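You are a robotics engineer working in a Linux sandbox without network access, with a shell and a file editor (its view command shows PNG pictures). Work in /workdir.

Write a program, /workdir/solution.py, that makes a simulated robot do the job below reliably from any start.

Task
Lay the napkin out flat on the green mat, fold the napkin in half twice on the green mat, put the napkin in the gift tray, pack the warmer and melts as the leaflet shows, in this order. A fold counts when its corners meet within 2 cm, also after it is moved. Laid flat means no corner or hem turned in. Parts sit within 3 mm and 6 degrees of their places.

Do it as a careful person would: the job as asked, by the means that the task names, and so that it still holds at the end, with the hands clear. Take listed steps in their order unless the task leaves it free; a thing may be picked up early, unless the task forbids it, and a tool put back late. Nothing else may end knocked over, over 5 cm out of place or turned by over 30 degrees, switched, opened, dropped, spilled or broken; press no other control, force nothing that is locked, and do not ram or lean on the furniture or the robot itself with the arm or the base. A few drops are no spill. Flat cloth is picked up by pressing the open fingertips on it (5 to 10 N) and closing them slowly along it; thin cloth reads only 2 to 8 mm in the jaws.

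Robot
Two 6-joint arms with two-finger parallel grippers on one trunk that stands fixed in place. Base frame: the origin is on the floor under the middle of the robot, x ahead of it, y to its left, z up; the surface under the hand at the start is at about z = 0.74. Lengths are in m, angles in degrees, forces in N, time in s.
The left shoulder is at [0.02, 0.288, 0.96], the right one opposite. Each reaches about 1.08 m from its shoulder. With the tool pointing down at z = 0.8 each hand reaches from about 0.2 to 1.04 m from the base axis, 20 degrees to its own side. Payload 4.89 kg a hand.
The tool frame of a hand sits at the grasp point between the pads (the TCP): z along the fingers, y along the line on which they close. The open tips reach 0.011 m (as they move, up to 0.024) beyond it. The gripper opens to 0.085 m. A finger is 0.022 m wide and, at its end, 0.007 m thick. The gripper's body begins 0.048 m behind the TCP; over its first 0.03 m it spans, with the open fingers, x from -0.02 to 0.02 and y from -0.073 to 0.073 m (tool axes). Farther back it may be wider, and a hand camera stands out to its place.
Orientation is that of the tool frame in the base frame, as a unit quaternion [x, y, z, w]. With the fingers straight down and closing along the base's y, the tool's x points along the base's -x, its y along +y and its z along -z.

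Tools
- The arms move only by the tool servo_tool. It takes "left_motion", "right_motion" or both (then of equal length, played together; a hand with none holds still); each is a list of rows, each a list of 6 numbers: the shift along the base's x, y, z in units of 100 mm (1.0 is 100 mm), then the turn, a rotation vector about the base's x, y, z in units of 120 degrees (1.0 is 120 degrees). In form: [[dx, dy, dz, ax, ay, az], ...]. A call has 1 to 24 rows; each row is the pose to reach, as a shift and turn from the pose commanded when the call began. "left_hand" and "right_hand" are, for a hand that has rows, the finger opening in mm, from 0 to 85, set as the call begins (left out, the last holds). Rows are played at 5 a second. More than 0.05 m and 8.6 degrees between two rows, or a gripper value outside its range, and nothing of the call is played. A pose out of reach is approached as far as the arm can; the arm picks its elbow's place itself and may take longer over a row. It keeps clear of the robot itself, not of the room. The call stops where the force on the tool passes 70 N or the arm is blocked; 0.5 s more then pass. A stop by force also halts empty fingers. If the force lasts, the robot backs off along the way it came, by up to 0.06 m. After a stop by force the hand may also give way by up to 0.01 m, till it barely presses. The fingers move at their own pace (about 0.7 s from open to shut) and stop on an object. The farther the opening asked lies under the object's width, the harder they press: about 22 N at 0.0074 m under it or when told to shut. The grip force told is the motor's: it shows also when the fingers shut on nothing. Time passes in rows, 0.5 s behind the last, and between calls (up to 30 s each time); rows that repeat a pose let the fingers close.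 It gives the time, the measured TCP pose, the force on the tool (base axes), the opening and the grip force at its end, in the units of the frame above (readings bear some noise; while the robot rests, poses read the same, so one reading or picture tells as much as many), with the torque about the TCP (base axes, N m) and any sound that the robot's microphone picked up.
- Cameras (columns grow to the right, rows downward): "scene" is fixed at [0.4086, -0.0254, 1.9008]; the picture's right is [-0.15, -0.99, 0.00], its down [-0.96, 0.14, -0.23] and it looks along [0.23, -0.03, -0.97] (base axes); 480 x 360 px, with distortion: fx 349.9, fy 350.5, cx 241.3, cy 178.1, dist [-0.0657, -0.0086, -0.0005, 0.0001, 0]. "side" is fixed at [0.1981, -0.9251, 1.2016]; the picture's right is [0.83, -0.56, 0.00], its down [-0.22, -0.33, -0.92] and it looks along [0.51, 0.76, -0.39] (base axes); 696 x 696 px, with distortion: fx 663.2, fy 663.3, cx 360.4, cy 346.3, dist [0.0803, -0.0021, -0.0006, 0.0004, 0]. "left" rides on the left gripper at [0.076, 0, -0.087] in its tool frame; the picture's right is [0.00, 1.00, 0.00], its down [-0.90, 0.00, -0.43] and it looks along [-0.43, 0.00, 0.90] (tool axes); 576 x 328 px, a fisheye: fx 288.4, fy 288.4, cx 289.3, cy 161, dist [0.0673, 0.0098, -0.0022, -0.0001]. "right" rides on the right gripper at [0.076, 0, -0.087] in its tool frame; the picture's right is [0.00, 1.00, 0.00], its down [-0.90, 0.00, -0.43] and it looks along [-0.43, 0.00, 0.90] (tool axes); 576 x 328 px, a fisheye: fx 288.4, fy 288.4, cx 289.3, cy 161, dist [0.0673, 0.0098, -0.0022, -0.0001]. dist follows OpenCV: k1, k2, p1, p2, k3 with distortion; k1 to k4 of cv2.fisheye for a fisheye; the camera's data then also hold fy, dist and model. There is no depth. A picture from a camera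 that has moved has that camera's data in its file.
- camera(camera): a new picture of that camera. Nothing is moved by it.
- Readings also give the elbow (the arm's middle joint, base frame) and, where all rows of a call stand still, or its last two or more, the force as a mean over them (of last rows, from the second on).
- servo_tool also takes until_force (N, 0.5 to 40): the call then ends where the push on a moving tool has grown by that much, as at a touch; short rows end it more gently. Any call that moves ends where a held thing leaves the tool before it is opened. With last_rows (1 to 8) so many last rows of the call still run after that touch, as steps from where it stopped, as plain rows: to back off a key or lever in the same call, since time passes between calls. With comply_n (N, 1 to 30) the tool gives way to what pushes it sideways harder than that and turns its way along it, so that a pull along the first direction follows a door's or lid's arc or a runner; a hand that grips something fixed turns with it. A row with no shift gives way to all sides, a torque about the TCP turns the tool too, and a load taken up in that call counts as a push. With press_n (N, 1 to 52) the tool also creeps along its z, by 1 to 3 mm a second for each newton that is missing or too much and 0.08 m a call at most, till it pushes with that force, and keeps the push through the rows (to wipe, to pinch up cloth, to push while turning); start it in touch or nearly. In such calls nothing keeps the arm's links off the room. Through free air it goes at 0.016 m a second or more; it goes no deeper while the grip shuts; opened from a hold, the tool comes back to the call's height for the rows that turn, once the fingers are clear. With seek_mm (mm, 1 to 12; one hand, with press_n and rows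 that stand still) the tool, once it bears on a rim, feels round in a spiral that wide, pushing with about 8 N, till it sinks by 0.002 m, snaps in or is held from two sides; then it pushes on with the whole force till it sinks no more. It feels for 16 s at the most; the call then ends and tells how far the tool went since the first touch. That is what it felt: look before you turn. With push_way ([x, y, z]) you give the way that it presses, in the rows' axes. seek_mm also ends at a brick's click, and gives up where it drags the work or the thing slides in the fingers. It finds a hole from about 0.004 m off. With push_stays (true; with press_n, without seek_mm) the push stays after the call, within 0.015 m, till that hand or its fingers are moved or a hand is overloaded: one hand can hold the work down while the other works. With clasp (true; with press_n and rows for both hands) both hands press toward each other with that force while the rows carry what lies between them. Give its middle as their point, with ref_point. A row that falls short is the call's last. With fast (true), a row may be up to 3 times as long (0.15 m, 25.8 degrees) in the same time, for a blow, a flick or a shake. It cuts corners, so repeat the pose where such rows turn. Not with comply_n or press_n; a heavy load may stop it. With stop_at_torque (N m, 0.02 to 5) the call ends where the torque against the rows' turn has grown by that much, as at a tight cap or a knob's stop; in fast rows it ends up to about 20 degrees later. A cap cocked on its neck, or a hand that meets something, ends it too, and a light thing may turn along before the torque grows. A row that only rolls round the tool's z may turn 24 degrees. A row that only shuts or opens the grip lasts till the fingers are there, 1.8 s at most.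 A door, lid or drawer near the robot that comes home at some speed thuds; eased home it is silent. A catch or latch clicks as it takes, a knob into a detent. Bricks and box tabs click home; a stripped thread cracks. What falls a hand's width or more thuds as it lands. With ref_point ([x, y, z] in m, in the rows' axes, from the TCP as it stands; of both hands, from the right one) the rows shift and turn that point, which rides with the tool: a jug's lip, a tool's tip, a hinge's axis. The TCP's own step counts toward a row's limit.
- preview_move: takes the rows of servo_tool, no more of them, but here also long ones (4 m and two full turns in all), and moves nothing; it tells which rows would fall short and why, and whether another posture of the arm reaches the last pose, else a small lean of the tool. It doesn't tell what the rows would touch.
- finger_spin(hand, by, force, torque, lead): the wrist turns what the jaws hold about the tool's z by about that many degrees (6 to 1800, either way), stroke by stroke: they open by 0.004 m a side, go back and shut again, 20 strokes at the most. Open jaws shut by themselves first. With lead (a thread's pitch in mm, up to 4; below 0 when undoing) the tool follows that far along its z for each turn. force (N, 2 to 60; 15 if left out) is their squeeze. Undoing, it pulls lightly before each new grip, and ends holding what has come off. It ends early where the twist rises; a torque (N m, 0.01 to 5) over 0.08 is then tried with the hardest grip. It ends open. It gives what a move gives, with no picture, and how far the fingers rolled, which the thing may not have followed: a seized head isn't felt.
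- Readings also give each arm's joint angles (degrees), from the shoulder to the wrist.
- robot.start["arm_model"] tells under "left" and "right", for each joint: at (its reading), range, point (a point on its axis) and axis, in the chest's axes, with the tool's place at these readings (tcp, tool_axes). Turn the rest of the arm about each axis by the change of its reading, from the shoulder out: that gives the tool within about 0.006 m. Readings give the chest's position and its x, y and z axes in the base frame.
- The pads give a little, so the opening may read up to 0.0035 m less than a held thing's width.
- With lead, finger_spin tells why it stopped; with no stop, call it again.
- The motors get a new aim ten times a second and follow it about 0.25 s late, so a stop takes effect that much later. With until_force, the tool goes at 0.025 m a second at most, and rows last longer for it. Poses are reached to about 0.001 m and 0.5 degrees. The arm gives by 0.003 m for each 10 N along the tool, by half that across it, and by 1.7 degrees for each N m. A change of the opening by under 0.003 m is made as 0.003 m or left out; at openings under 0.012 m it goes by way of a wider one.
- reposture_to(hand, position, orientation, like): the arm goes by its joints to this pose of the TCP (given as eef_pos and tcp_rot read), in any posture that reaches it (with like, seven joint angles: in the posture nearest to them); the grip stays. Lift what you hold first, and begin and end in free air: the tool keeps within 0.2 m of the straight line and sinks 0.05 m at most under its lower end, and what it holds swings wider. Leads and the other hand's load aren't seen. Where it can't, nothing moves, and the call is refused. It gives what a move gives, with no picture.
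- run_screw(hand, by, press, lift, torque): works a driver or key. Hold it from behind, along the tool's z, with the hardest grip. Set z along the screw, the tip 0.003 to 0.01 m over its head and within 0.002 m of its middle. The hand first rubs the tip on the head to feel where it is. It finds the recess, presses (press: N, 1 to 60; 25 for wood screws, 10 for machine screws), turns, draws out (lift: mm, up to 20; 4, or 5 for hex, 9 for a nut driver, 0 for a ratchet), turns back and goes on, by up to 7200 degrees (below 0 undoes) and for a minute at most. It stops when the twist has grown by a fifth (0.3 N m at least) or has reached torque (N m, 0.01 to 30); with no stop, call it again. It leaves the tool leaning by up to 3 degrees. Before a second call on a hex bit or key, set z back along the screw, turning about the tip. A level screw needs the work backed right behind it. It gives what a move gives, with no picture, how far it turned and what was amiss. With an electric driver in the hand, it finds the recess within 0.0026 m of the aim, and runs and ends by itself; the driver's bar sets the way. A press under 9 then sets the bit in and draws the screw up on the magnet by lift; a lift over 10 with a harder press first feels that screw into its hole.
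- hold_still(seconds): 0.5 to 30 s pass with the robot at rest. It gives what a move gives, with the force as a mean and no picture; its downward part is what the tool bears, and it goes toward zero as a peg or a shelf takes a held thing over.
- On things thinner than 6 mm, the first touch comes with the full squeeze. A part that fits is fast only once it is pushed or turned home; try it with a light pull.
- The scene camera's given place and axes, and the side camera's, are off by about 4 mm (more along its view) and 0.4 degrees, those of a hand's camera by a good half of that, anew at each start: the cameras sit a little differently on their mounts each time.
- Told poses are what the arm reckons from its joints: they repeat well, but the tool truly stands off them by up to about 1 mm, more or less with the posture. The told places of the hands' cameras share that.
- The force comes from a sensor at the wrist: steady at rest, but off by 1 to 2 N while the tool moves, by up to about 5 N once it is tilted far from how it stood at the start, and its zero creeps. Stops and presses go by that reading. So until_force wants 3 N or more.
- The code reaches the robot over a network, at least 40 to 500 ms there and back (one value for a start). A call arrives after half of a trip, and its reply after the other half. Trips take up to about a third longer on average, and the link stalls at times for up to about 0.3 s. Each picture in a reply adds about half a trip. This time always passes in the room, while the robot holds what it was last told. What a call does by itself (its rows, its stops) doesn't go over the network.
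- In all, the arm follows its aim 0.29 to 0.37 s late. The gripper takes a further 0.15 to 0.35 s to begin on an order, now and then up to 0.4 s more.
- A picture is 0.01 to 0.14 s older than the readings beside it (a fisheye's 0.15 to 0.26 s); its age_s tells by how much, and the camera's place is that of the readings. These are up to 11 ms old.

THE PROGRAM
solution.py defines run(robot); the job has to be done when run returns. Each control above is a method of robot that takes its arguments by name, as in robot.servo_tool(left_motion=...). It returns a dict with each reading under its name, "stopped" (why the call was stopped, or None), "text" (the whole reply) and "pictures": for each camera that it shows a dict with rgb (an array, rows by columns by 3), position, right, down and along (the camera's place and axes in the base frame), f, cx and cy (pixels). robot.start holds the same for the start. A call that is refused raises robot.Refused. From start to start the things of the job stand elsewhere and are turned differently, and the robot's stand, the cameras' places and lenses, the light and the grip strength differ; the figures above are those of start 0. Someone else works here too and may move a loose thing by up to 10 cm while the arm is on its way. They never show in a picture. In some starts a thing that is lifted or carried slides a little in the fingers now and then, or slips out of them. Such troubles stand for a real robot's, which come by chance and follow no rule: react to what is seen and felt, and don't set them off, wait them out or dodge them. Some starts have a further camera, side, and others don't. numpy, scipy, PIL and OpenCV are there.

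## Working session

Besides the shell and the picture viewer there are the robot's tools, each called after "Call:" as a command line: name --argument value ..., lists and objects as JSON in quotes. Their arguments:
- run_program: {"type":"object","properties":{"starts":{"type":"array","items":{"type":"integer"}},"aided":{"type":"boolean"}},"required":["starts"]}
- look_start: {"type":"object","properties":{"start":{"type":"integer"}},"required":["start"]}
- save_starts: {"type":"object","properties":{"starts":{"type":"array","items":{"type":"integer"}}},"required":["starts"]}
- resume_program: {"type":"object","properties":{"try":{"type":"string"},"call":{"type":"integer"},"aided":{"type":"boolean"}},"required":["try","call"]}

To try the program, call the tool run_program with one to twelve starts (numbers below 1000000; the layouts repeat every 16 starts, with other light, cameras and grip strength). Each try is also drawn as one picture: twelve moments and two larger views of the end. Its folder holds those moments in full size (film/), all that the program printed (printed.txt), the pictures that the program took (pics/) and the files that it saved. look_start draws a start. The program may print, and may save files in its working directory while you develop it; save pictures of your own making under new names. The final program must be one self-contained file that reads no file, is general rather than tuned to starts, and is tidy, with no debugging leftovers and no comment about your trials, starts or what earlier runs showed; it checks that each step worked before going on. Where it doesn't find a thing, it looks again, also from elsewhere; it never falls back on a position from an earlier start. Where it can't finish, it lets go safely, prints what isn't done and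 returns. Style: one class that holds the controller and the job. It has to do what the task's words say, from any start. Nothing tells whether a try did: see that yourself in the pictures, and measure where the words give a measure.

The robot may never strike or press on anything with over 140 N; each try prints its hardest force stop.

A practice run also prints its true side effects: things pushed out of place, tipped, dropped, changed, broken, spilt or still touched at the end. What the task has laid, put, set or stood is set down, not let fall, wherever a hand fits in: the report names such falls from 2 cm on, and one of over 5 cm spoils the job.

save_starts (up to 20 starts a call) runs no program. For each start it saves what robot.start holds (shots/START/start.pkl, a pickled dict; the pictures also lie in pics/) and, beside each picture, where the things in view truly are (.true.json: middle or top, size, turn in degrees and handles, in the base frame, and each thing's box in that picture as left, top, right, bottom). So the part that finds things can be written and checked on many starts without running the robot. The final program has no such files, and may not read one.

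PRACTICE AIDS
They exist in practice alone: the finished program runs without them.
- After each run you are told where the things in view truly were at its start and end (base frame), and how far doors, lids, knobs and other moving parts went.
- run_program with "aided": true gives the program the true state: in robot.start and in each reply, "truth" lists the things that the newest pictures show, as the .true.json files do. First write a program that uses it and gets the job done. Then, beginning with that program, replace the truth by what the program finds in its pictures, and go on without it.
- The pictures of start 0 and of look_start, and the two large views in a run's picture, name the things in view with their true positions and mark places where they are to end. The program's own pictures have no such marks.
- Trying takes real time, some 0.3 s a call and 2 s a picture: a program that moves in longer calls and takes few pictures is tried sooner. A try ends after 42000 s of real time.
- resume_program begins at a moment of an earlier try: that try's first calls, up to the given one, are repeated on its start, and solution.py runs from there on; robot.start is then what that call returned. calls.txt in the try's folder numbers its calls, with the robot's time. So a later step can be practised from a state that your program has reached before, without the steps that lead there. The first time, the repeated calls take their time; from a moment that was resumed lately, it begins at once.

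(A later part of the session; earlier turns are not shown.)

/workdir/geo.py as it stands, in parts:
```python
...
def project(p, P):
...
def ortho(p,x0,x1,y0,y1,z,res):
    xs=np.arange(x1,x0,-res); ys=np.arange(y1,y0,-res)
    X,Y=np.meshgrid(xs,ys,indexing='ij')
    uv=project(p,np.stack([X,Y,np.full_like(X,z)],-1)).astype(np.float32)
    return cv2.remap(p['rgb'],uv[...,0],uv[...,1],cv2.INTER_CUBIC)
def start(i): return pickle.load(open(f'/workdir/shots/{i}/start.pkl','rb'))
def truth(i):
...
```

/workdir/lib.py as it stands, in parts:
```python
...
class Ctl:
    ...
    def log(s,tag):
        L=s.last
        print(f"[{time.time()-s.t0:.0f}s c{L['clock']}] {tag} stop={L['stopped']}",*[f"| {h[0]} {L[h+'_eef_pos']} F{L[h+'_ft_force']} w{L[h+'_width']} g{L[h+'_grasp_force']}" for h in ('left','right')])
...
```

Call:
run_program --starts '[0,1,3,8,10,14]' --aided true

```text
start 0: the program ran to its end; ended at 25 s after 16 calls; force stops 0; side effects: none; picture: runs/003_start0/film.png
truly, at the start (base frame, m): napkin middle [0.656, 0.025, 0.761], its own corners [[0.571, 0.098, 0.744], [0.616, -0.027, 0.741], [0.626, 0.018, 0.798], [0.782, -0.001, 0.741]], 22% lying open; green mat top [0.698, 0.098, 0.74], turned -90.0 degrees; gift tray top [0.585, -0.257, 0.758], turned -90.0 degrees; beeswax tealight middle [0.576, -0.491, 0.764], turned 82.0 degrees; melt warmer middle [0.647, -0.421, 0.781], turned 72.0 degrees; warmer dish middle [0.765, -0.538, 0.762], turned 105.0 degrees; pink wax melt middle [0.69, -0.522, 0.762], turned -168.0 degrees; green wax melt middle [0.548, -0.424, 0.762], turned -122.0 degrees; orange wax melt middle [0.72, -0.461, 0.762], turned 161.0 degrees; purple wax melt middle [0.635, -0.543, 0.762],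 turned 88.0 degrees; red wax melt middle [0.494, -0.531, 0.762], turned -80.0 degrees; gift board middle [0.636, -0.372, 0.746], turned -90.0 degrees; gift tray middle [0.632, -0.257, 0.765], turned -90.0 degrees
truly, at the end (base frame, m): napkin middle [0.605, 0.089, 0.754], its own corners [[0.616, 0.052, 0.741], [0.585, -0.051, 0.745], [0.676, 0.014, 0.745], [0.635, 0.301, 0.741]], 34% lying open; green mat top [0.698, 0.098, 0.74], turned -90.0 degrees; gift tray top [0.585, -0.257, 0.758], turned -90.0 degrees; beeswax tealight middle [0.576, -0.491, 0.764], turned 82.0 degrees; melt warmer middle [0.647, -0.421, 0.781], turned 72.0 degrees; warmer dish middle [0.765, -0.538, 0.762], turned 105.0 degrees; pink wax melt middle [0.69, -0.522, 0.762], turned -168.0 degrees; green wax melt middle [0.548, -0.424, 0.762], turned -122.0 degrees; orange wax melt middle [0.72, -0.461, 0.762], turned 161.0 degrees; purple wax melt middle [0.635, -0.543, 0.762], turned 88.0 degrees; red wax melt middle [0.494, -0.531, 0.762], turned -80.0 degrees
, -0.3, 5.9] w0.0405 g0.3 | r [0.4278, -0.2723, 1.1197] F[1.9, 0.9, -1.3] w0.0851 g0.0
[40s c7.6] move shut stop=None | l [0.7684, 0.002, 0.766] F[0.7, 0.3, 5.7] w0.0015 g21.8 | r [0.4278, -0.2723, 1.1196] F[2.1, 0.6, -1.3] w0.0851 g0.0
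clock: 7.6
left_eef_pos: [0.7684, 0.002, 0.766]
left_tcp_rot: [0.101, 0.995, 0.002, 0.003]
left_ft_force: [0.7, 0.3, 5.7]
left_wrist_torque: [-0.02, -0.07, 0.01]
left_width: 0.0015
left_grasp_force: 21.8
left_joint angles: [21.3, 58.1, 0.0, 58.7, 117.1, 90.3, 9.6]
left_elbow: [0.3941, 0.283, 1.1841]
[80s c11.4] move  stop=None | l [0.5765, -0.0022, 1.2371] F[0.2, 0.2, 0.0] w0.0015 g21.9 | r [0.4279, -0.2724, 1.1196] F[1.8, 0.5, -1.4] w0.0851 g0.1
{'name': 'napkin', 'centre': [0.557, 0.006, 1.015], 'corners': [[0.517, -0.078, 0.942], [0.563, -0.085, 0.918], [0.618, 0.082, 0.916], [0.528, 0.073, 0.858]], 'top_z': 1.231, 'own_corners': [[0.573, -0.022, 0.918], [0.527, 0.014, 0.805], [0.511, 0.024, 0.956], [0.582, -0.01, 1.203]], 'lies_open': 0.12}
[122s c15.3] move  stop=None | l [0.578, -0.002, 1.2401] F[0.0, -0.3, -0.2] w0.0015 g22.4 | r [0.4279, -0.2723, 1.1196] F[1.6, 0.8, -1.2] w0.0851 g0.0
{'name': 'napkin', 'centre': [0.573, -0.02, 1.017], 'corners': [[0.482, -0.011, 0.896], [0.654, -0.057, 0.944], [0.665, -0.009, 0.921], [0.493, 0.031, 0.917]], 'top_z': 1.234, 'own_corners': [[0.605, 0.005, 0.92], [0.573, -0.041, 0.807], [0.552, -0.057, 0.956], [0.584, 0.003, 1.205]], 'lies_open': 0.11}
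[141s c17.1] move  stop=None | l [0.578, -0.0518, 1.1392] F[-0.1, 0.7, 0.1] w0.0015 g21.4 | r [0.4273, -0.3718, 1.1699] F[1.5, 1.1, -1.5] w0.0851 g0.1
[174s c20.3] move  stop=None | l [0.6279, 0.2981, 0.7806] F[0.3, -0.2, 0.4] w0.0015 g21.8 | r [0.4272, -0.3717, 1.1702] F[1.5, 1.2, -1.7] w0.0851 g0.1
[184s c21.9] move  stop=None | l [0.6279, 0.2981, 0.7808] F[0.1, -0.1, 0.3] w0.0499 g0.1 | r [0.4271, -0.3718, 1.1702] F[1.8, 1.1, -1.7] w0.0851 g0.1
[191s c25.0] move  stop=None | l [0.6485, 0.0977, 1.0495] F[0.2, 0.3, 0.0] w0.0851 g0.0 | r [0.4271, -0.3718, 1.1701] F[1.5, 1.3, -2.2] w0.0851 g0.0
{'name': 'napkin', 'centre': [0.605, 0.089, 0.754], 'corners': [[0.624, 0.299, 0.748], [0.601, -0.086, 0.758], [0.629, -0.074, 0.757], [0.635, 0.301, 0.741]], 'top_z': 0.789, 'own_corners': [[0.616, 0.052, 0.741], [0.585, -0.051, 0.745], [0.676, 0.014, 0.745], [0.635, 0.301, 0.741]], 'lies_open': 0.34}
[193s c25.0] end stop=None | l [0.6485, 0.0977, 1.0495] F[0.2, 0.3, 0.0] w0.0851 g0.0 | r [0.4271, -0.3718, 1.1701] F[1.5, 1.3, -2.2] w0.0851 g0.0

start 1: the program ran to its end; ended at 25 s after 16 calls; force stops 0; side effects: none; picture: runs/003_start1/film.png
truly, at the start (base frame, m): napkin middle [0.806, 0.08, 0.762], its own corners [[0.712, 0.128, 0.741], [0.775, 0.023, 0.741], [0.767, 0.044, 0.778], [0.95, 0.137, 0.741]], 23% lying open; green mat top [0.798, 0.148, 0.74], turned -90.0 degrees; gift tray top [0.685, -0.207, 0.758], turned -90.0 degrees; beeswax tealight middle [0.638, -0.377, 0.764], turned -90.0 degrees; melt warmer middle [0.819, -0.397, 0.781], turned -90.0 degrees; warmer dish middle [0.833, -0.477, 0.762], turned -19.0 degrees; pink wax melt middle [0.881, -0.359, 0.762], turned -55.0 degrees; green wax melt middle [0.729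, -0.372, 0.762], turned -90.0 degrees; orange wax melt middle [0.659, -0.512, 0.762], turned -90.0 degrees; purple wax melt middle [0.691, -0.423, 0.762], turned -19.0 degrees; red wax melt middle [0.569, -0.381, 0.762], turned 104.0 degrees; gift tray middle [0.732, -0.207, 0.765], turned -90.0 degrees; gift board middle [0.736, -0.322, 0.746], turned -90.0 degrees; gift leaflet middle [1.047, -0.301, 0.873], turned -86.0 degrees
truly, at the end (base frame, m): napkin middle [0.707, 0.155, 0.752], its own corners [[0.647, 0.124, 0.741], [0.76, -0.014, 0.741], [0.652, 0.138, 0.741], [0.718, 0.362, 0.741]], 44% lying open; green mat top [0.798, 0.148, 0.74], turned -90.0 degrees; gift tray top [0.685, -0.207, 0.758], turned -90.0 degrees; beeswax tealight middle [0.638, -0.377, 0.764], turned -90.0 degrees; melt warmer middle [0.819, -0.397, 0.781], turned -90.0 degrees; warmer dish middle [0.833, -0.477, 0.762], turned -19.0 degrees; pink wax melt middle [0.881, -0.359, 0.762], turned -55.0 degrees; green wax melt middle [0.729, -0.372, 0.762], turned -90.0 degrees; orange wax melt middle [0.659, -0.512, 0.762], turned -90.0 degrees; purple wax melt middle [0.691, -0.423, 0.762], turned -19.0 degrees; red wax melt middle [0.569, -0.381, 0.762], turned 104.0 degrees
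top=None | l [0.9378, 0.1316, 0.7634] F[-0.9, -0.1, 4.9] w0.0406 g0.5 | r [0.5286, -0.2221, 1.1202] F[0.9, 0.2, 2.2] w0.085 g0.1
[38s c7.6] move shut stop=None | l [0.9385, 0.1311, 0.7654] F[1.3, -0.9, 7.8] w0.002 g25.7 | r [0.5285, -0.2221, 1.1202] F[0.9, -0.1, 2.6] w0.085 g0.1
clock: 7.6
left_eef_pos: [0.9385, 0.1311, 0.7654]
left_tcp_rot: [-0.186, 0.983, -0.002, 0.001]
left_ft_force: [1.3, -0.9, 7.8]
left_wrist_torque: [-0.04, 0.0, 0.0]
left_width: 0.002
left_grasp_force: 25.7
left_joint angles: [9.8, 83.3, 0.0, 7.1, 90.6, 89.9, 31.3]
left_elbow: [0.475, 0.3411, 1.009]
r
[81s c11.5] move  stop=None | l [0.6771, 0.0485, 1.2354] F[0.1, 0.1, -0.4] w0.002 g26.3 | r [0.5285, -0.2221, 1.1202] F[0.7, 0.3, 1.9] w0.085 g0.0
{'name': 'napkin', 'centre': [0.65, 0.041, 1.032], 'corners': [[0.564, 0.101, 0.938], [0.655, -0.018, 0.838], [0.74, 0.017, 0.948], [0.58, 0.114, 0.945]], 'top_z': 1.226, 'own_corners': [[0.673, 0.086, 0.94], [0.645, -0.018, 0.828], [0.672, 0.077, 0.951], [0.684, 0.058, 1.203]], 'lies_open': 0.12}
[124s c15.2] move  stop=None | l [0.6781, 0.0478, 1.2404] F[-0.2, 0.2, -0.2] w0.002 g25.7 | r [0.5285, -0.2221, 1.1202] F[0.6, 0.4, 2.1] w0.085 g0.1
{'name': 'napkin', 'centre': [0.684, 0.021, 1.036], 'corners': [[0.607, -0.045, 0.95], [0.621, -0.062, 0.943], [0.741, 0.014, 0.832], [0.709, 0.11, 0.952]], 'top_z': 1.231, 'own_corners': [[0.635, 0.048, 0.948], [0.741, 0.014, 0.832], [0.643, 0.045, 0.956], [0.669, 0.054, 1.208]], 'lies_open': 0.12}
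[138s c16.7] move  stop=None | l [0.6783, -0.0021, 1.14] F[0.4, 0.2, 0.0] w0.002 g25.8 | r [0.5266, -0.3218, 1.1701] F[1.0, 0.2, 2.0] w0.085 g0.0
[169s c19.9] move  stop=None | l [0.7275, 0.3487, 0.78] F[0.2, 0.0, 0.1] w0.002 g25.8 | r [0.527, -0.3217, 1.1701] F[1.1, 0.6, 2.3] w0.085 g0.1
[180s c21.4] move  stop=None | l [0.7275, 0.3487, 0.78] F[0.2, -0.1, 0.1] w0.0495 g0.0 | r [0.5269, -0.3218, 1.1701] F[1.0, 0.1, 2.0] w0.085 g0.1
[187s c24.4] move  stop=None | l [0.7479, 0.1474, 1.0498] F[0.1, 0.2, -0.3] w0.085 g0.1 | r [0.5269, -0.3219, 1.17] F[1.1, 0.3, 2.3] w0.085 g0.0
{'name': 'napkin', 'centre': [0.707, 0.155, 0.752], 'corners': [[0.594, 0.065, 0.749], [0.76, -0.014, 0.741], [0.751, 0.34, 0.75], [0.718, 0.362, 0.741]], 'top_z': 0.777, 'own_corners': [[0.647, 0.124, 0.741], [0.76, -0.014, 0.741], [0.652, 0.138, 0.741], [0.718, 0.362, 0.741]], 'lies_open': 0.44}
[188s c24.4] end stop=None | l [0.7479, 0.1474, 1.0498] F[0.1, 0.2, -0.3] w0.085 g0.1 | r [0.5269, -0.3219, 1.17] F[1.1, 0.3, 2.3] w0.085 g0.0

start 3: the program ran to its end; ended at 29 s after 16 calls; force stops 0; side effects: none; picture: runs/003_start3/film.png
truly, at the start (base frame, m): napkin middle [0.622, 0.118, 0.765], its own corners [[0.561, 0.192, 0.753], [0.588, 0.094, 0.741], [0.559, 0.118, 0.771], [0.707, 0.107, 0.779]], 17% lying open; green mat top [0.648, 0.098, 0.74], turned -90.0 degrees; gift tray top [0.535, -0.257, 0.758], turned -90.0 degrees; beeswax tealight middle [0.502, -0.446, 0.764], turned -140.0 degrees; melt warmer middle [0.709, -0.466, 0.781], turned 17.0 degrees; warmer dish middle [0.624, -0.527, 0.762], turned -170.0 degrees; pink wax melt middle [0.557, -0.549, 0.762], turned -90.0 degrees; green wax melt middle [0.639, -0.448, 0.762], turned -47.0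 degrees; orange wax melt middle [0.536, -0.502, 0.762], turned 97.0 degrees; purple wax melt middle [0.575, -0.406, 0.762], turned 141.0 degrees; red wax melt middle [0.449, -0.53, 0.762], turned -137.0 degrees; gift board middle [0.586, -0.372, 0.746], turned -90.0 degrees; gift tray middle [0.582, -0.257, 0.765], turned -90.0 degrees; gift leaflet middle [0.937, -0.357, 0.873], turned -78.0 degrees
truly, at the end (base frame, m): napkin middle [0.591, 0.223, 0.75], its own corners [[0.56, 0.304, 0.785], [0.512, 0.212, 0.742], [0.618, 0.016, 0.76], [0.481, 0.157, 0.741]], 36% lying open; green mat top [0.648, 0.098, 0.74], turned -90.0 degrees; gift tray top [0.535, -0.257, 0.758], turned -90.0 degrees; beeswax tealight middle [0.502, -0.446, 0.764], turned -140.0 degrees; melt warmer middle [0.709, -0.466, 0.781], turned 17.0 degrees; warmer dish middle [0.624, -0.527, 0.762], turned -170.0 degrees; pink wax melt middle [0.557, -0.549, 0.762], turned -90.0 degrees; green wax melt middle [0.639, -0.448, 0.762], turned -47.0 degrees; orange wax melt middle [0.536, -0.502, 0.762], turned 97.0 degrees; purple wax melt middle [0.575, -0.406, 0.762], turned 141.0 degrees; red wax melt middle [0.449, -0.53, 0.762], turned -137.0 degrees
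0.7, 6.1] w0.04 g0.2 | r [0.3778, -0.272, 1.1207] F[-1.8, 0.5, -2.9] w0.0853 g0.0
[98s c11.7] move shut stop=None | l [0.571, 0.1804, 0.7656] F[-1.1, -0.1, 6.0] w0.0032 g14.8 | r [0.3778, -0.272, 1.1207] F[-1.4, 0.4, -3.1] w0.0853 g0.2
clock: 11.7
left_eef_pos: [0.571, 0.1804, 0.7656]
left_tcp_rot: [0.427, 0.904, 0.003, 0.001]
left_ft_force: [-1.1, -0.1, 6.0]
left_wrist_torque: [0.07, -0.1, 0.01]
left_width: 0.0032
left_grasp_force: 14.8
left_joint angles: [11.5, 30.9, 0.0, 113.2, 144.1, 90.4, -39.0]
left_elbow: [0.2721, 0.369, 1.
[146s c15.5] move  stop=None | l [0.5273, -0.0012, 1.2385] F[0.2, 0.2, -0.4] w0.0032 g15.0 | r [0.378, -0.2721, 1.1207] F[-1.4, 0.2, -3.3] w0.0853 g0.1
{'name': 'napkin', 'centre': [0.558, -0.009, 1.097], 'corners': [[0.489, -0.044, 0.918], [0.526, -0.077, 0.945], [0.633, -0.026, 0.985], [0.553, 0.047, 0.99]], 'top_z': 1.249, 'own_corners': [[0.509, -0.005, 1.22], [0.526, 0.013, 1.057], [0.489, -0.044, 0.918], [0.553, 0.047, 0.99]], 'lies_open': 0.09}
[194s c19.2] move  stop=None | l [0.5278, -0.0026, 1.24] F[-0.1, 0.8, -0.8] w0.0029 g14.5 | r [0.378, -0.272, 1.1207] F[-1.6, 0.1, -3.1] w0.0853 g0.1
{'name': 'napkin', 'centre': [0.533, 0.027, 1.097], 'corners': [[0.476, 0.015, 0.993], [0.564, -0.046, 0.919], [0.601, -0.012, 0.946], [0.54, 0.101, 0.984]], 'top_z': 1.251, 'own_corners': [[0.53, -0.019, 1.222], [0.513, -0.006, 1.057], [0.564, -0.046, 0.919], [0.476, 0.015, 0.993]], 'lies_open': 0.09}
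[217s c20.8] move  stop=None | l [0.5285, -0.052, 1.1396] F[-0.4, 0.7, 0.6] w0.0029 g14.5 | r [0.3784, -0.3715, 1.1692] F[-1.1, 0.1, -2.9] w0.0853 g0.0
[258s c23.9] move  stop=None | l [0.5775, 0.2976, 0.7801] F[-0.2, 0.0, 0.7] w0.0029 g14.2 | r [0.3784, -0.3717, 1.1693] F[-1.3, 0.6, -3.2] w0.0853 g0.0
[281s c25.8] move  stop=None | l [0.5774, 0.2976, 0.7801] F[-0.5, 0.1, 0.5] w0.0499 g0.1 | r [0.3781, -0.3719, 1.1693] F[-1.5, 0.7, -3.1] w0.0853 g0.0
[292s c28.7] move  stop=None | l [0.5983, 0.0983, 1.0495] F[-0.6, 0.5, -0.3] w0.0847 g0.0 | r [0.3781, -0.3719, 1.1694] F[-1.2, 0.2, -3.0] w0.0853 g0.0
{'name': 'napkin', 'centre': [0.591, 0.223, 0.75], 'corners': [[0.481, 0.157, 0.741], [0.629, 0.024, 0.759], [0.609, 0.351, 0.77], [0.56, 0.357, 0.757]], 'top_z': 0.785, 'own_corners': [[0.56, 0.304, 0.785], [0.512, 0.212, 0.742], [0.618, 0.016, 0.76], [0.481, 0.157, 0.741]], 'lies_open': 0.36}
[294s c28.7] end stop=None | l [0.5983, 0.0983, 1.0495] F[-0.6, 0.5, -0.3] w0.0847 g0.0 | r [0.3781, -0.3719, 1.1694] F[-1.2, 0.2, -3.0] w0.0853 g0.0

start 8: the program ran to its end; ended at 27 s after 16 calls; force stops 0; side effects: none; picture: runs/003_start8/film.png
truly, at the start (base frame, m): napkin middle [0.666, 0.094, 0.764], its own corners [[0.575, 0.089, 0.742], [0.624, -0.003, 0.741], [0.619, 0.026, 0.744], [0.714, 0.221, 0.754]], 21% lying open; green mat top [0.648, 0.148, 0.74], turned -90.0 degrees; gift tray top [0.535, -0.207, 0.758], turned -90.0 degrees; beeswax tealight middle [0.488, -0.377, 0.764], turned -90.0 degrees; melt warmer middle [0.691, -0.377, 0.781], turned -73.0 degrees; warmer dish middle [0.72, -0.478, 0.762], turned 21.0 degrees; pink wax melt middle [0.574, -0.464, 0.762], turned 95.0 degrees; green wax melt middle [0.602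, -0.396, 0.762], turned -163.0 degrees; orange wax melt middle [0.509, -0.512, 0.762], turned -90.0 degrees; purple wax melt middle [0.521, -0.449, 0.762], turned 180.0 degrees; red wax melt middle [0.423, -0.405, 0.762], turned 90.0 degrees; gift tray middle [0.582, -0.207, 0.765], turned -90.0 degrees; gift board middle [0.586, -0.322, 0.746], turned -90.0 degrees; gift leaflet middle [0.929, -0.262, 0.873], turned -107.0 degrees
truly, at the end (base frame, m): napkin middle [0.553, 0.14, 0.752], its own corners [[0.512, 0.109, 0.741], [0.516, 0.095, 0.741], [0.629, 0.11, 0.741], [0.59, 0.366, 0.757]], 34% lying open; green mat top [0.648, 0.148, 0.74], turned -90.0 degrees; gift tray top [0.535, -0.207, 0.758], turned -90.0 degrees; beeswax tealight middle [0.488, -0.377, 0.764], turned -90.0 degrees; melt warmer middle [0.691, -0.377, 0.781], turned -73.0 degrees; warmer dish middle [0.72, -0.478, 0.762], turned 21.0 degrees; pink wax melt middle [0.574, -0.464, 0.762], turned 95.0 degrees; green wax melt middle [0.602, -0.396, 0.762], turned -163.0 degrees; orange wax melt middle [0.509, -0.512, 0.762], turned -90.0 degrees; purple wax melt middle [0.521, -0.449, 0.762], turned 180.0 degrees; red wax melt middle [0.423, -0.405, 0.762], turned 90.0 degrees
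081, 0.2064, 0.7622] F[-1.4, 0.1, 7.4] w0.0403 g1.6 | r [0.3778, -0.2222, 1.1204] F[0.6, 0.7, 0.3] w0.0851 g0.0
[40s c8.1] move shut stop=None | l [0.7079, 0.2063, 0.7641] F[0.3, -0.9, 4.9] w0.0015 g33.4 | r [0.3779, -0.2222, 1.1203] F[1.0, 0.6, 0.3] w0.0851 g0.0
clock: 8.1
left_eef_pos: [0.7079, 0.2063, 0.7641]
left_tcp_rot: [-0.568, 0.823, 0.0, 0.0]
left_ft_force: [0.3, -0.9, 4.9]
left_wrist_torque: [0.18, 0.15, 0.02]
left_width: 0.0015
left_grasp_force: 33.4
left_joint angles: [6.9, 42.0, 0.0, 91.5, 133.5, 90.0, 76.2]
left_elbow: [0.3417, 0.3789, 1.276]
r
[87s c12.3] move  stop=None | l [0.5281, 0.0483, 1.2378] F[0.3, -0.6, -0.9] w0.0015 g34.0 | r [0.378, -0.2222, 1.1203] F[0.7, 1.0, 0.5] w0.0851 g0.0
{'name': 'napkin', 'centre': [0.502, 0.048, 1.012], 'corners': [[0.451, 0.01, 0.927], [0.513, -0.037, 0.946], [0.561, 0.082, 0.809], [0.493, 0.125, 0.86]], 'top_z': 1.239, 'own_corners': [[0.526, 0.04, 0.945], [0.558, 0.091, 0.799], [0.513, -0.037, 0.946], [0.54, 0.048, 1.238]], 'lies_open': 0.12}
[136s c16.5] move  stop=None | l [0.5279, 0.0483, 1.24] F[0.1, -0.6, -0.1] w0.0015 g33.3 | r [0.378, -0.2222, 1.1203] F[0.7, 0.8, 0.3] w0.0851 g0.0
{'name': 'napkin', 'centre': [0.522, 0.025, 1.014], 'corners': [[0.449, 0.055, 0.864], [0.53, -0.037, 0.928], [0.6, -0.003, 0.945], [0.519, 0.097, 0.814]], 'top_z': 1.241, 'own_corners': [[0.541, 0.045, 0.947], [0.509, 0.099, 0.804], [0.6, -0.003, 0.945], [0.528, 0.06, 1.24]], 'lies_open': 0.12}
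[153s c18.4] move  stop=None | l [0.5278, -0.0023, 1.1397] F[0.1, -0.6, -0.4] w0.0015 g33.9 | r [0.3779, -0.3217, 1.1701] F[0.9, 0.2, 0.7] w0.0851 g0.1
[188s c21.7] move  stop=None | l [0.5785, 0.3479, 0.7806] F[0.2, -0.5, 0.0] w0.0015 g34.3 | r [0.3779, -0.3216, 1.1702] F[0.6, 0.8, 0.4] w0.0851 g0.1
[201s c23.8] move  stop=None | l [0.5784, 0.3479, 0.7803] F[0.0, -0.5, 0.3] w0.0505 g0.1 | r [0.3778, -0.3217, 1.1702] F[0.2, 1.0, 0.8] w0.0851 g0.0
[210s c26.9] move  stop=None | l [0.5974, 0.148, 1.0503] F[-0.2, 0.2, -0.4] w0.0851 g0.0 | r [0.3777, -0.3217, 1.1702] F[0.5, 0.7, 0.6] w0.0851 g0.1
{'name': 'napkin', 'centre': [0.553, 0.14, 0.752], 'corners': [[0.464, 0.013, 0.741], [0.52, 0.008, 0.741], [0.59, 0.366, 0.757], [0.58, 0.363, 0.749]], 'top_z': 0.772, 'own_corners': [[0.512, 0.109, 0.741], [0.516, 0.095, 0.741], [0.629, 0.11, 0.741], [0.59, 0.366, 0.757]], 'lies_open': 0.34}
[212s c26.9] end stop=None | l [0.5974, 0.148, 1.0503] F[-0.2, 0.2, -0.4] w0.0851 g0.0 | r [0.3777, -0.3217, 1.1702] F[0.5, 0.7, 0.6] w0.0851 g0.1

start 10: the program ran to its end; ended at 23 s after 16 calls; force stops 0; side effects: none; picture: runs/003_start10/film.png
truly, at the start (base frame, m): napkin middle [0.718, 0.178, 0.764], its own corners [[0.618, 0.175, 0.749], [0.705, 0.099, 0.741], [0.67, 0.14, 0.78], [0.78, 0.305, 0.749]], 20% lying open; green mat top [0.748, 0.148, 0.74], turned -90.0 degrees; gift tray top [0.635, -0.207, 0.758], turned -90.0 degrees; beeswax tealight middle [0.623, -0.403, 0.764], turned -13.0 degrees; melt warmer middle [0.813, -0.376, 0.781], turned -101.0 degrees; warmer dish middle [0.769, -0.497, 0.762], turned -90.0 degrees; pink wax melt middle [0.693, -0.463, 0.762], turned 22.0 degrees; green wax melt middle [0.709, -0.41, 0.762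], turned 2.0 degrees; orange wax melt middle [0.609, -0.512, 0.762], turned -90.0 degrees; purple wax melt middle [0.838, -0.478, 0.762], turned 45.0 degrees; red wax melt middle [0.539, -0.519, 0.762], turned 88.0 degrees; gift board middle [0.686, -0.322, 0.746], turned -90.0 degrees; gift tray middle [0.682, -0.207, 0.765], turned -90.0 degrees
truly, at the end (base frame, m): napkin middle [0.642, 0.135, 0.751], its own corners [[0.685, 0.091, 0.741], [0.619, 0.013, 0.741], [0.65, 0.048, 0.762], [0.688, 0.36, 0.76]], 38% lying open; green mat top [0.748, 0.148, 0.74], turned -90.0 degrees; gift tray top [0.635, -0.207, 0.758], turned -90.0 degrees; beeswax tealight middle [0.623, -0.403, 0.764], turned -13.0 degrees; melt warmer middle [0.813, -0.376, 0.781], turned -101.0 degrees; warmer dish middle [0.769, -0.497, 0.762], turned -90.0 degrees; pink wax melt middle [0.693, -0.463, 0.762], turned 22.0 degrees; green wax melt middle [0.709, -0.41, 0.762], turned 2.0 degrees; orange wax melt middle [0.609, -0.512, 0.762], turned -90.0 degrees; purple wax melt middle [0.838, -0.478, 0.762], turned 45.0 degrees; red wax melt middle [0.539, -0.519, 0.762], turned 88.0 degrees
 F[-0.6, -0.3, 6.9] w0.0403 g1.3 | r [0.4782, -0.2223, 1.1201] F[-1.4, -0.1, -2.6] w0.0853 g0.0
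[25s c7.0] move shut stop=None | l [0.7736, 0.2914, 0.7634] F[-0.7, -0.2, 5.5] w0.0016 g38.9 | r [0.4782, -0.2223, 1.1201] F[-1.5, 0.1, -2.6] w0.0853 g0.2
clock: 7.0
left_eef_pos: [0.7736, 0.2914, 0.7634]
left_tcp_rot: [-0.528, 0.849, -0.001, 0.0]
left_ft_force: [-0.7, -0.2, 5.5]
left_wrist_torque: [0.04, 0.06, -0.01]
left_width: 0.0016
left_grasp_force: 38.9
left_joint angles: [-0.5, 46.5, 0.0, 82.5, 129.1, 89.9, 63.3]
left_elbow: [0.3678, 0.416, 1.2
[63s c10.8] move  stop=None | l [0.627, 0.0483, 1.2382] F[0.1, 0.4, 0.1] w0.0016 g38.8 | r [0.4784, -0.2224, 1.1201] F[-1.6, -0.1, -2.3] w0.0853 g0.0
{'name': 'napkin', 'centre': [0.61, 0.056, 1.014], 'corners': [[0.585, 0.124, 0.867], [0.571, -0.018, 0.945], [0.634, -0.026, 0.925], [0.639, 0.152, 0.91]], 'top_z': 1.241, 'own_corners': [[0.646, 0.029, 0.923], [0.604, 0.054, 0.8], [0.586, 0.072, 0.959], [0.641, 0.048, 1.224]], 'lies_open': 0.11}
[106s c14.3] move  stop=None | l [0.6287, 0.048, 1.2401] F[0.0, 0.2, -0.1] w0.0016 g38.9 | r [0.4783, -0.2223, 1.1201] F[-1.2, 0.0, -2.6] w0.0853 g0.0
{'name': 'napkin', 'centre': [0.623, 0.031, 1.015], 'corners': [[0.527, 0.047, 0.909], [0.583, -0.017, 0.853], [0.705, 0.013, 0.945], [0.707, 0.073, 0.919]], 'top_z': 1.243, 'own_corners': [[0.648, 0.069, 0.924], [0.634, 0.013, 0.803], [0.614, -0.001, 0.957], [0.629, 0.062, 1.226]], 'lies_open': 0.11}
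[124s c15.7] move  stop=None | l [0.6276, -0.0021, 1.1398] F[0.1, 0.3, 0.4] w0.0016 g39.1 | r [0.477, -0.3213, 1.1702] F[-1.7, 0.5, -2.6] w0.0853 g0.0
[150s c18.7] move  stop=None | l [0.6787, 0.3483, 0.78] F[0.0, -0.4, 0.6] w0.0016 g39.0 | r [0.4772, -0.3213, 1.1699] F[-1.6, 0.2, -3.1] w0.0853 g0.0
[158s c20.4] move  stop=None | l [0.6787, 0.3483, 0.7799] F[0.1, -0.3, 0.3] w0.0499 g0.0 | r [0.4773, -0.3213, 1.1699] F[-1.6, 0.5, -2.4] w0.0853 g0.1
[164s c23.2] move  stop=None | l [0.6973, 0.1479, 1.0495] F[0.5, 0.5, -0.2] w0.0848 g0.1 | r [0.4773, -0.3212, 1.1699] F[-1.7, 0.5, -2.9] w0.0853 g0.2
{'name': 'napkin', 'centre': [0.642, 0.135, 0.751], 'corners': [[0.68, 0.352, 0.753], [0.54, 0.016, 0.741], [0.738, 0.035, 0.753], [0.688, 0.36, 0.76]], 'top_z': 0.78, 'own_corners': [[0.685, 0.091, 0.741], [0.619, 0.013, 0.741], [0.65, 0.048, 0.762], [0.688, 0.36, 0.76]], 'lies_open': 0.38}
[166s c23.2] end stop=None | l [0.6973, 0.1479, 1.0495] F[0.5, 0.5, -0.2] w0.0848 g0.1 | r [0.4773, -0.3212, 1.1699] F[-1.7, 0.5, -2.9] w0.0853 g0.2

start 14: the program ran to its end; ended at 26 s after 16 calls; force stops 0; side effects: none; picture: runs/003_start14/film.png
truly, at the start (base frame, m): napkin middle [0.635, 0.229, 0.765], its own corners [[0.542, 0.234, 0.741], [0.607, 0.173, 0.741], [0.592, 0.174, 0.741], [0.672, 0.349, 0.753]], 17% lying open; green mat top [0.698, 0.248, 0.74], turned -90.0 degrees; gift tray top [0.585, -0.107, 0.758], turned -90.0 degrees; beeswax tealight middle [0.538, -0.277, 0.764], turned -90.0 degrees; melt warmer middle [0.708, -0.28, 0.781], turned 44.0 degrees; warmer dish middle [0.719, -0.397, 0.762], turned -90.0 degrees; pink wax melt middle [0.629, -0.412, 0.762], turned -90.0 degrees; green wax melt middle [0.61, -0.288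, 0.762], turned 123.0 degrees; orange wax melt middle [0.559, -0.412, 0.762], turned -90.0 degrees; purple wax melt middle [0.629, -0.342, 0.762], turned -90.0 degrees; red wax melt middle [0.492, -0.46, 0.762], turned 130.0 degrees; gift board middle [0.636, -0.222, 0.746], turned -90.0 degrees; gift tray middle [0.632, -0.107, 0.765], turned -90.0 degrees
truly, at the end (base frame, m): napkin middle [0.598, 0.243, 0.752], its own corners [[0.582, 0.207, 0.753], [0.622, 0.079, 0.748], [0.699, 0.319, 0.764], [0.626, 0.456, 0.741]], 38% lying open; green mat top [0.698, 0.248, 0.74], turned -90.0 degrees; gift tray top [0.585, -0.107, 0.758], turned -90.0 degrees; beeswax tealight middle [0.538, -0.277, 0.764], turned -90.0 degrees; melt warmer middle [0.708, -0.28, 0.781], turned 44.0 degrees; warmer dish middle [0.719, -0.397, 0.762], turned -90.0 degrees; pink wax melt middle [0.629, -0.412, 0.762], turned -90.0 degrees; green wax melt middle [0.61, -0.288, 0.762], turned 123.0 degrees; orange wax melt middle [0.559, -0.412, 0.762], turned -90.0 degrees; purple wax melt middle [0.629, -0.342, 0.762], turned -90.0 degrees; red wax melt middle [0.492, -0.46, 0.762], turned 130.0 degrees
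7633] F[-1.8, 0.6, 7.3] w0.0403 g0.8 | r [0.4272, -0.1223, 1.1199] F[-1.6, 0.9, -4.0] w0.0853 g0.1
[31s c8.1] move shut stop=None | l [0.6673, 0.335, 0.765] F[-2.5, 0.5, 7.1] w0.0017 g38.1 | r [0.4272, -0.1223, 1.1199] F[-1.7, 0.9, -4.2] w0.0853 g0.1
clock: 8.1
left_eef_pos: [0.6673, 0.335, 0.765]
left_tcp_rot: [-0.595, 0.804, -0.001, 0.0]
left_ft_force: [-2.5, 0.5, 7.1]
left_wrist_torque: [-0.06, 0.01, 0.0]
left_width: 0.0017
left_grasp_force: 38.1
left_joint angles: [-4.7, 35.3, 0.0, 104.6, 140.0, 90.0, 68.4]
left_elbow: [0.3059, 0.4329, 1.307
[66s c11.9] move  stop=None | l [0.578, 0.1478, 1.2378] F[0.2, 0.2, -0.7] w0.0017 g37.5 | r [0.4274, -0.1223, 1.1198] F[-1.6, 1.6, -3.8] w0.0853 g0.1
{'name': 'napkin', 'centre': [0.553, 0.143, 1.02], 'corners': [[0.479, 0.138, 0.855], [0.595, 0.07, 0.953], [0.624, 0.121, 0.93], [0.519, 0.221, 0.906]], 'top_z': 1.248, 'own_corners': [[0.611, 0.146, 0.926], [0.527, 0.124, 0.814], [0.527, 0.124, 0.961], [0.591, 0.148, 1.231]], 'lies_open': 0.11}
[104s c15.9] move  stop=None | l [0.5778, 0.1481, 1.24] F[0.3, 0.2, -0.3] w0.0017 g37.8 | r [0.4274, -0.1222, 1.1198] F[-1.5, 1.6, -3.7] w0.0853 g0.1
{'name': 'napkin', 'centre': [0.587, 0.127, 1.018], 'corners': [[0.527, 0.075, 0.905], [0.616, 0.05, 0.855], [0.628, 0.201, 0.948], [0.576, 0.203, 0.919]], 'top_z': 1.247, 'own_corners': [[0.553, 0.184, 0.93], [0.618, 0.098, 0.812], [0.615, 0.115, 0.955], [0.578, 0.16, 1.233]], 'lies_open': 0.11}
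[124s c17.6] move  stop=None | l [0.5784, 0.098, 1.14] F[0.2, 0.5, 0.3] w0.0017 g37.8 | r [0.4288, -0.2222, 1.1705] F[-1.7, 1.7, -4.3] w0.0853 g0.1
[152s c20.8] move  stop=None | l [0.6279, 0.4483, 0.7801] F[0.0, -0.2, 0.1] w0.0017 g38.1 | r [0.4288, -0.2219, 1.1704] F[-1.9, 1.2, -4.0] w0.0853 g0.1
[161s c22.6] move  stop=None | l [0.6279, 0.448, 0.7802] F[-0.1, -0.3, -0.4] w0.0504 g0.1 | r [0.4288, -0.2219, 1.1704] F[-2.1, 1.2, -4.0] w0.0853 g0.1
[172s c25.6] move  stop=None | l [0.6476, 0.2484, 1.0497] F[0.2, 0.5, -0.3] w0.0853 g0.0 | r [0.4289, -0.2219, 1.1704] F[-1.9, 1.3, -4.1] w0.0853 g0.1
{'name': 'napkin', 'centre': [0.598, 0.243, 0.752], 'corners': [[0.484, 0.129, 0.751], [0.622, 0.079, 0.748], [0.685, 0.366, 0.75], [0.626, 0.456, 0.741]], 'top_z': 0.782, 'own_corners': [[0.582, 0.207, 0.753], [0.622, 0.079, 0.748], [0.699, 0.319, 0.764], [0.626, 0.456, 0.741]], 'lies_open': 0.38}
[174s c25.6] end stop=None | l [0.6476, 0.2484, 1.0497] F[0.2, 0.5, -0.3] w0.0853 g0.0 | r [0.4289, -0.2219, 1.1704] F[-1.9, 1.3, -4.1] w0.0853 g0.1
```

```bash
cd /workdir
cat > show.py <<'E'
#!/usr/bin/env python3
# show.py OUT cols scale pkl...   (marks true corners)
import sys,pickle,numpy as np,cv2
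from geo import *
out,cols,sc=sys.argv[1],int(sys.argv[2]),float(sys.argv[3]); ims=[]
for f in sys.argv[4:]:
    p,T,L=pickle.load(open(f,'rb'))
    im=cv2.resize(p['rgb'],None,fx=sc,fy=sc,interpolation=cv2.INTER_AREA if sc<1 else cv2.INTER_CUBIC)
    for t in T or []:
        if t['name']=='napkin':
            for k,q in enumerate(project(p,t['own_corners'])*sc):
                cv2.circle(im,(int(q[0]),int(q[1])),6,(0,255,255),1); cv2.putText(im,str(k),(int(q[0])+7,int(q[1])),0,0.4,(0,0,255),1)
    cv2.putText(im,'/'.join(f.split('/')[-2:])[:-4],(3,12),0,0.45,(255,255,0),1)
    ims.append(im)
h=max(i.shape[0] for i in ims); w=max(i.shape[1] for i in ims)
W=np.zeros((h*((len(ims)+cols-1)//cols),w*min(cols,len(ims)),3),np.uint8)
for k,i in enumerate(ims): W[k//cols*h:k//cols*h+i.shape[0],k%cols*w:k%cols*w+i.shape[1]]=i
cv2.imwrite(out,W[...,::-1])
E
chmod +x show.py; F=""; for d in runs/003_*; do F="$F $d/p_hang_right.pkl $d/p_hang2_right.pkl $d/p_laid_left.pkl"; done; ./show.py v/a.png 3 1 $F
```

```text
(no output)
```

View /workdir/v/a.png

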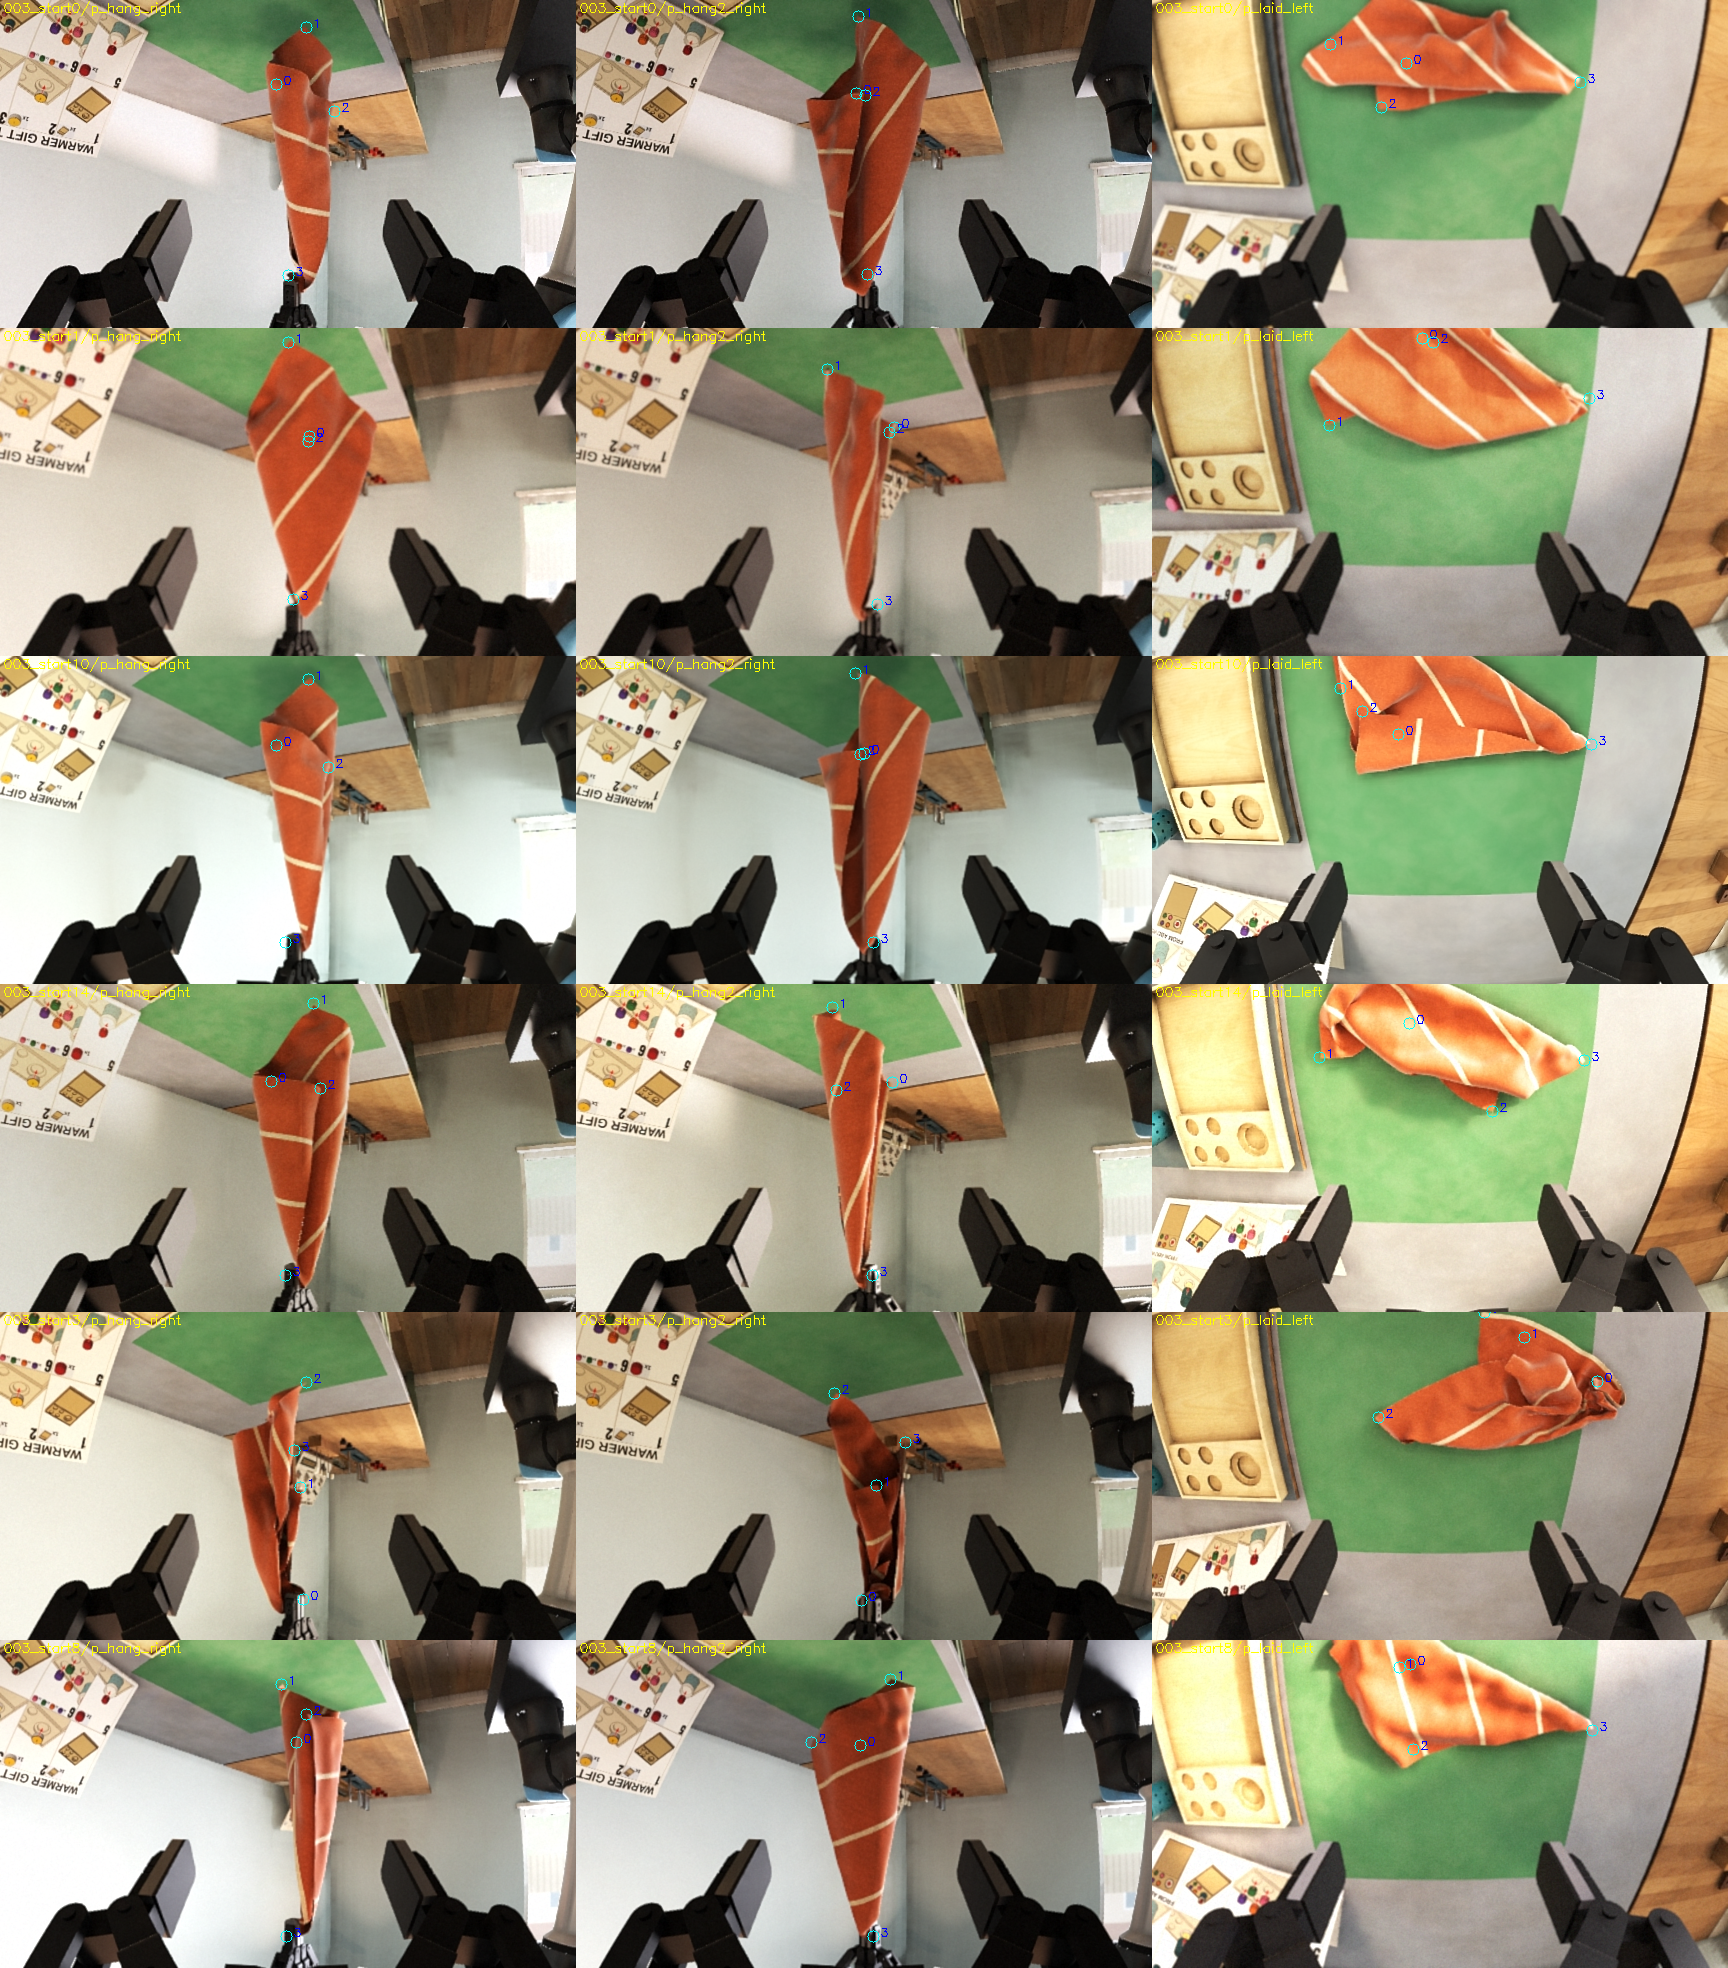

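```bash
cd /workdir
python3 - <<'E'
from geo import *
ims=[]
for i in range(16):
    s=start(i); T=truth(i); M=T['green mat_top']['top']
    row=[]
    for cam in ('left','scene'):
        p=s['pictures'][cam]
        im=ortho(p,M[0]-.3,M[0]+.3,M[1]-.45,M[1]+.35,0.742,0.0035).astype(np.float32)
        a=np.log((im[...,0]+8)/(im[...,1]+8)); b=np.log((im[...,1]+8)/(im[...,2]+8))
        if cam=='left':
            g=a<-0.12; r=a>0.4
            print(i,'mat a',np.percentile(a[g],[5,50,95]).round(2),'b',np.percentile(b[g],[5,50,95]).round(2),'rgb',np.median(im[g],0))
        c=cv2.applyColorMap(np.clip((a+0.6)/1.6*255,0,255).astype(np.uint8),cv2.COLORMAP_TURBO)
        row.append(c)
    ims.append(np.hstack(row))
W=np.vstack([np.hstack(ims[k:k+4]) for k in range(0,16,4)])
cv2.imwrite('v/a.png',W)
E
```

```text
0 mat a [-0.43 -0.34 -0.23] b [0.36 0.41 0.45] rgb [116. 168. 109.]
1 mat a [-0.38 -0.29 -0.23] b [0.35 0.4  0.46] rgb [134. 183. 120.]
2 mat a [-0.48 -0.44 -0.36] b [0.45 0.5  0.53] rgb [ 89. 143.  84.]
3 mat a [-0.39 -0.35 -0.28] b [0.44 0.48 0.52] rgb [120. 174. 104.]
4 mat a [-0.36 -0.32 -0.26] b [0.51 0.55 0.58] rgb [108. 153.  85.]
5 mat a [-0.41 -0.36 -0.3 ] b [0.39 0.43 0.48] rgb [111. 163. 104.]
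6 mat a [-0.38 -0.31 -0.24] b [0.4  0.45 0.5 ] rgb [139. 192. 120.]
7 mat a [-0.38 -0.33 -0.28] b [0.44 0.47 0.51] rgb [112. 161.  97.]
8 mat a [-0.43 -0.35 -0.21] b [0.39 0.44 0.52] rgb [ 84. 125.  78.]
9 mat a [-0.35 -0.29 -0.23] b [0.34 0.39 0.46] rgb [142. 193. 129.]
10 mat a [-0.44 -0.39 -0.32] b [0.41 0.44 0.47] rgb [113. 172. 108.]
11 mat a [-0.45 -0.41 -0.3 ] b [0.43 0.5  0.53] rgb [101. 156.  92.]
12 mat a [-0.45 -0.37 -0.25] b [0.4  0.47 0.52] rgb [103. 154.  91.]
13 mat a [-0.41 -0.36 -0.23] b [0.43 0.55 0.59] rgb [105. 154.  85.]
14 mat a [-0.33 -0.24 -0.19] b [0.36 0.42 0.54] rgb [165. 212. 136.]
15 mat a [-0.32 -0.23 -0.17] b [0.47 0.53 0.6 ] rgb [165. 210. 120.]
```

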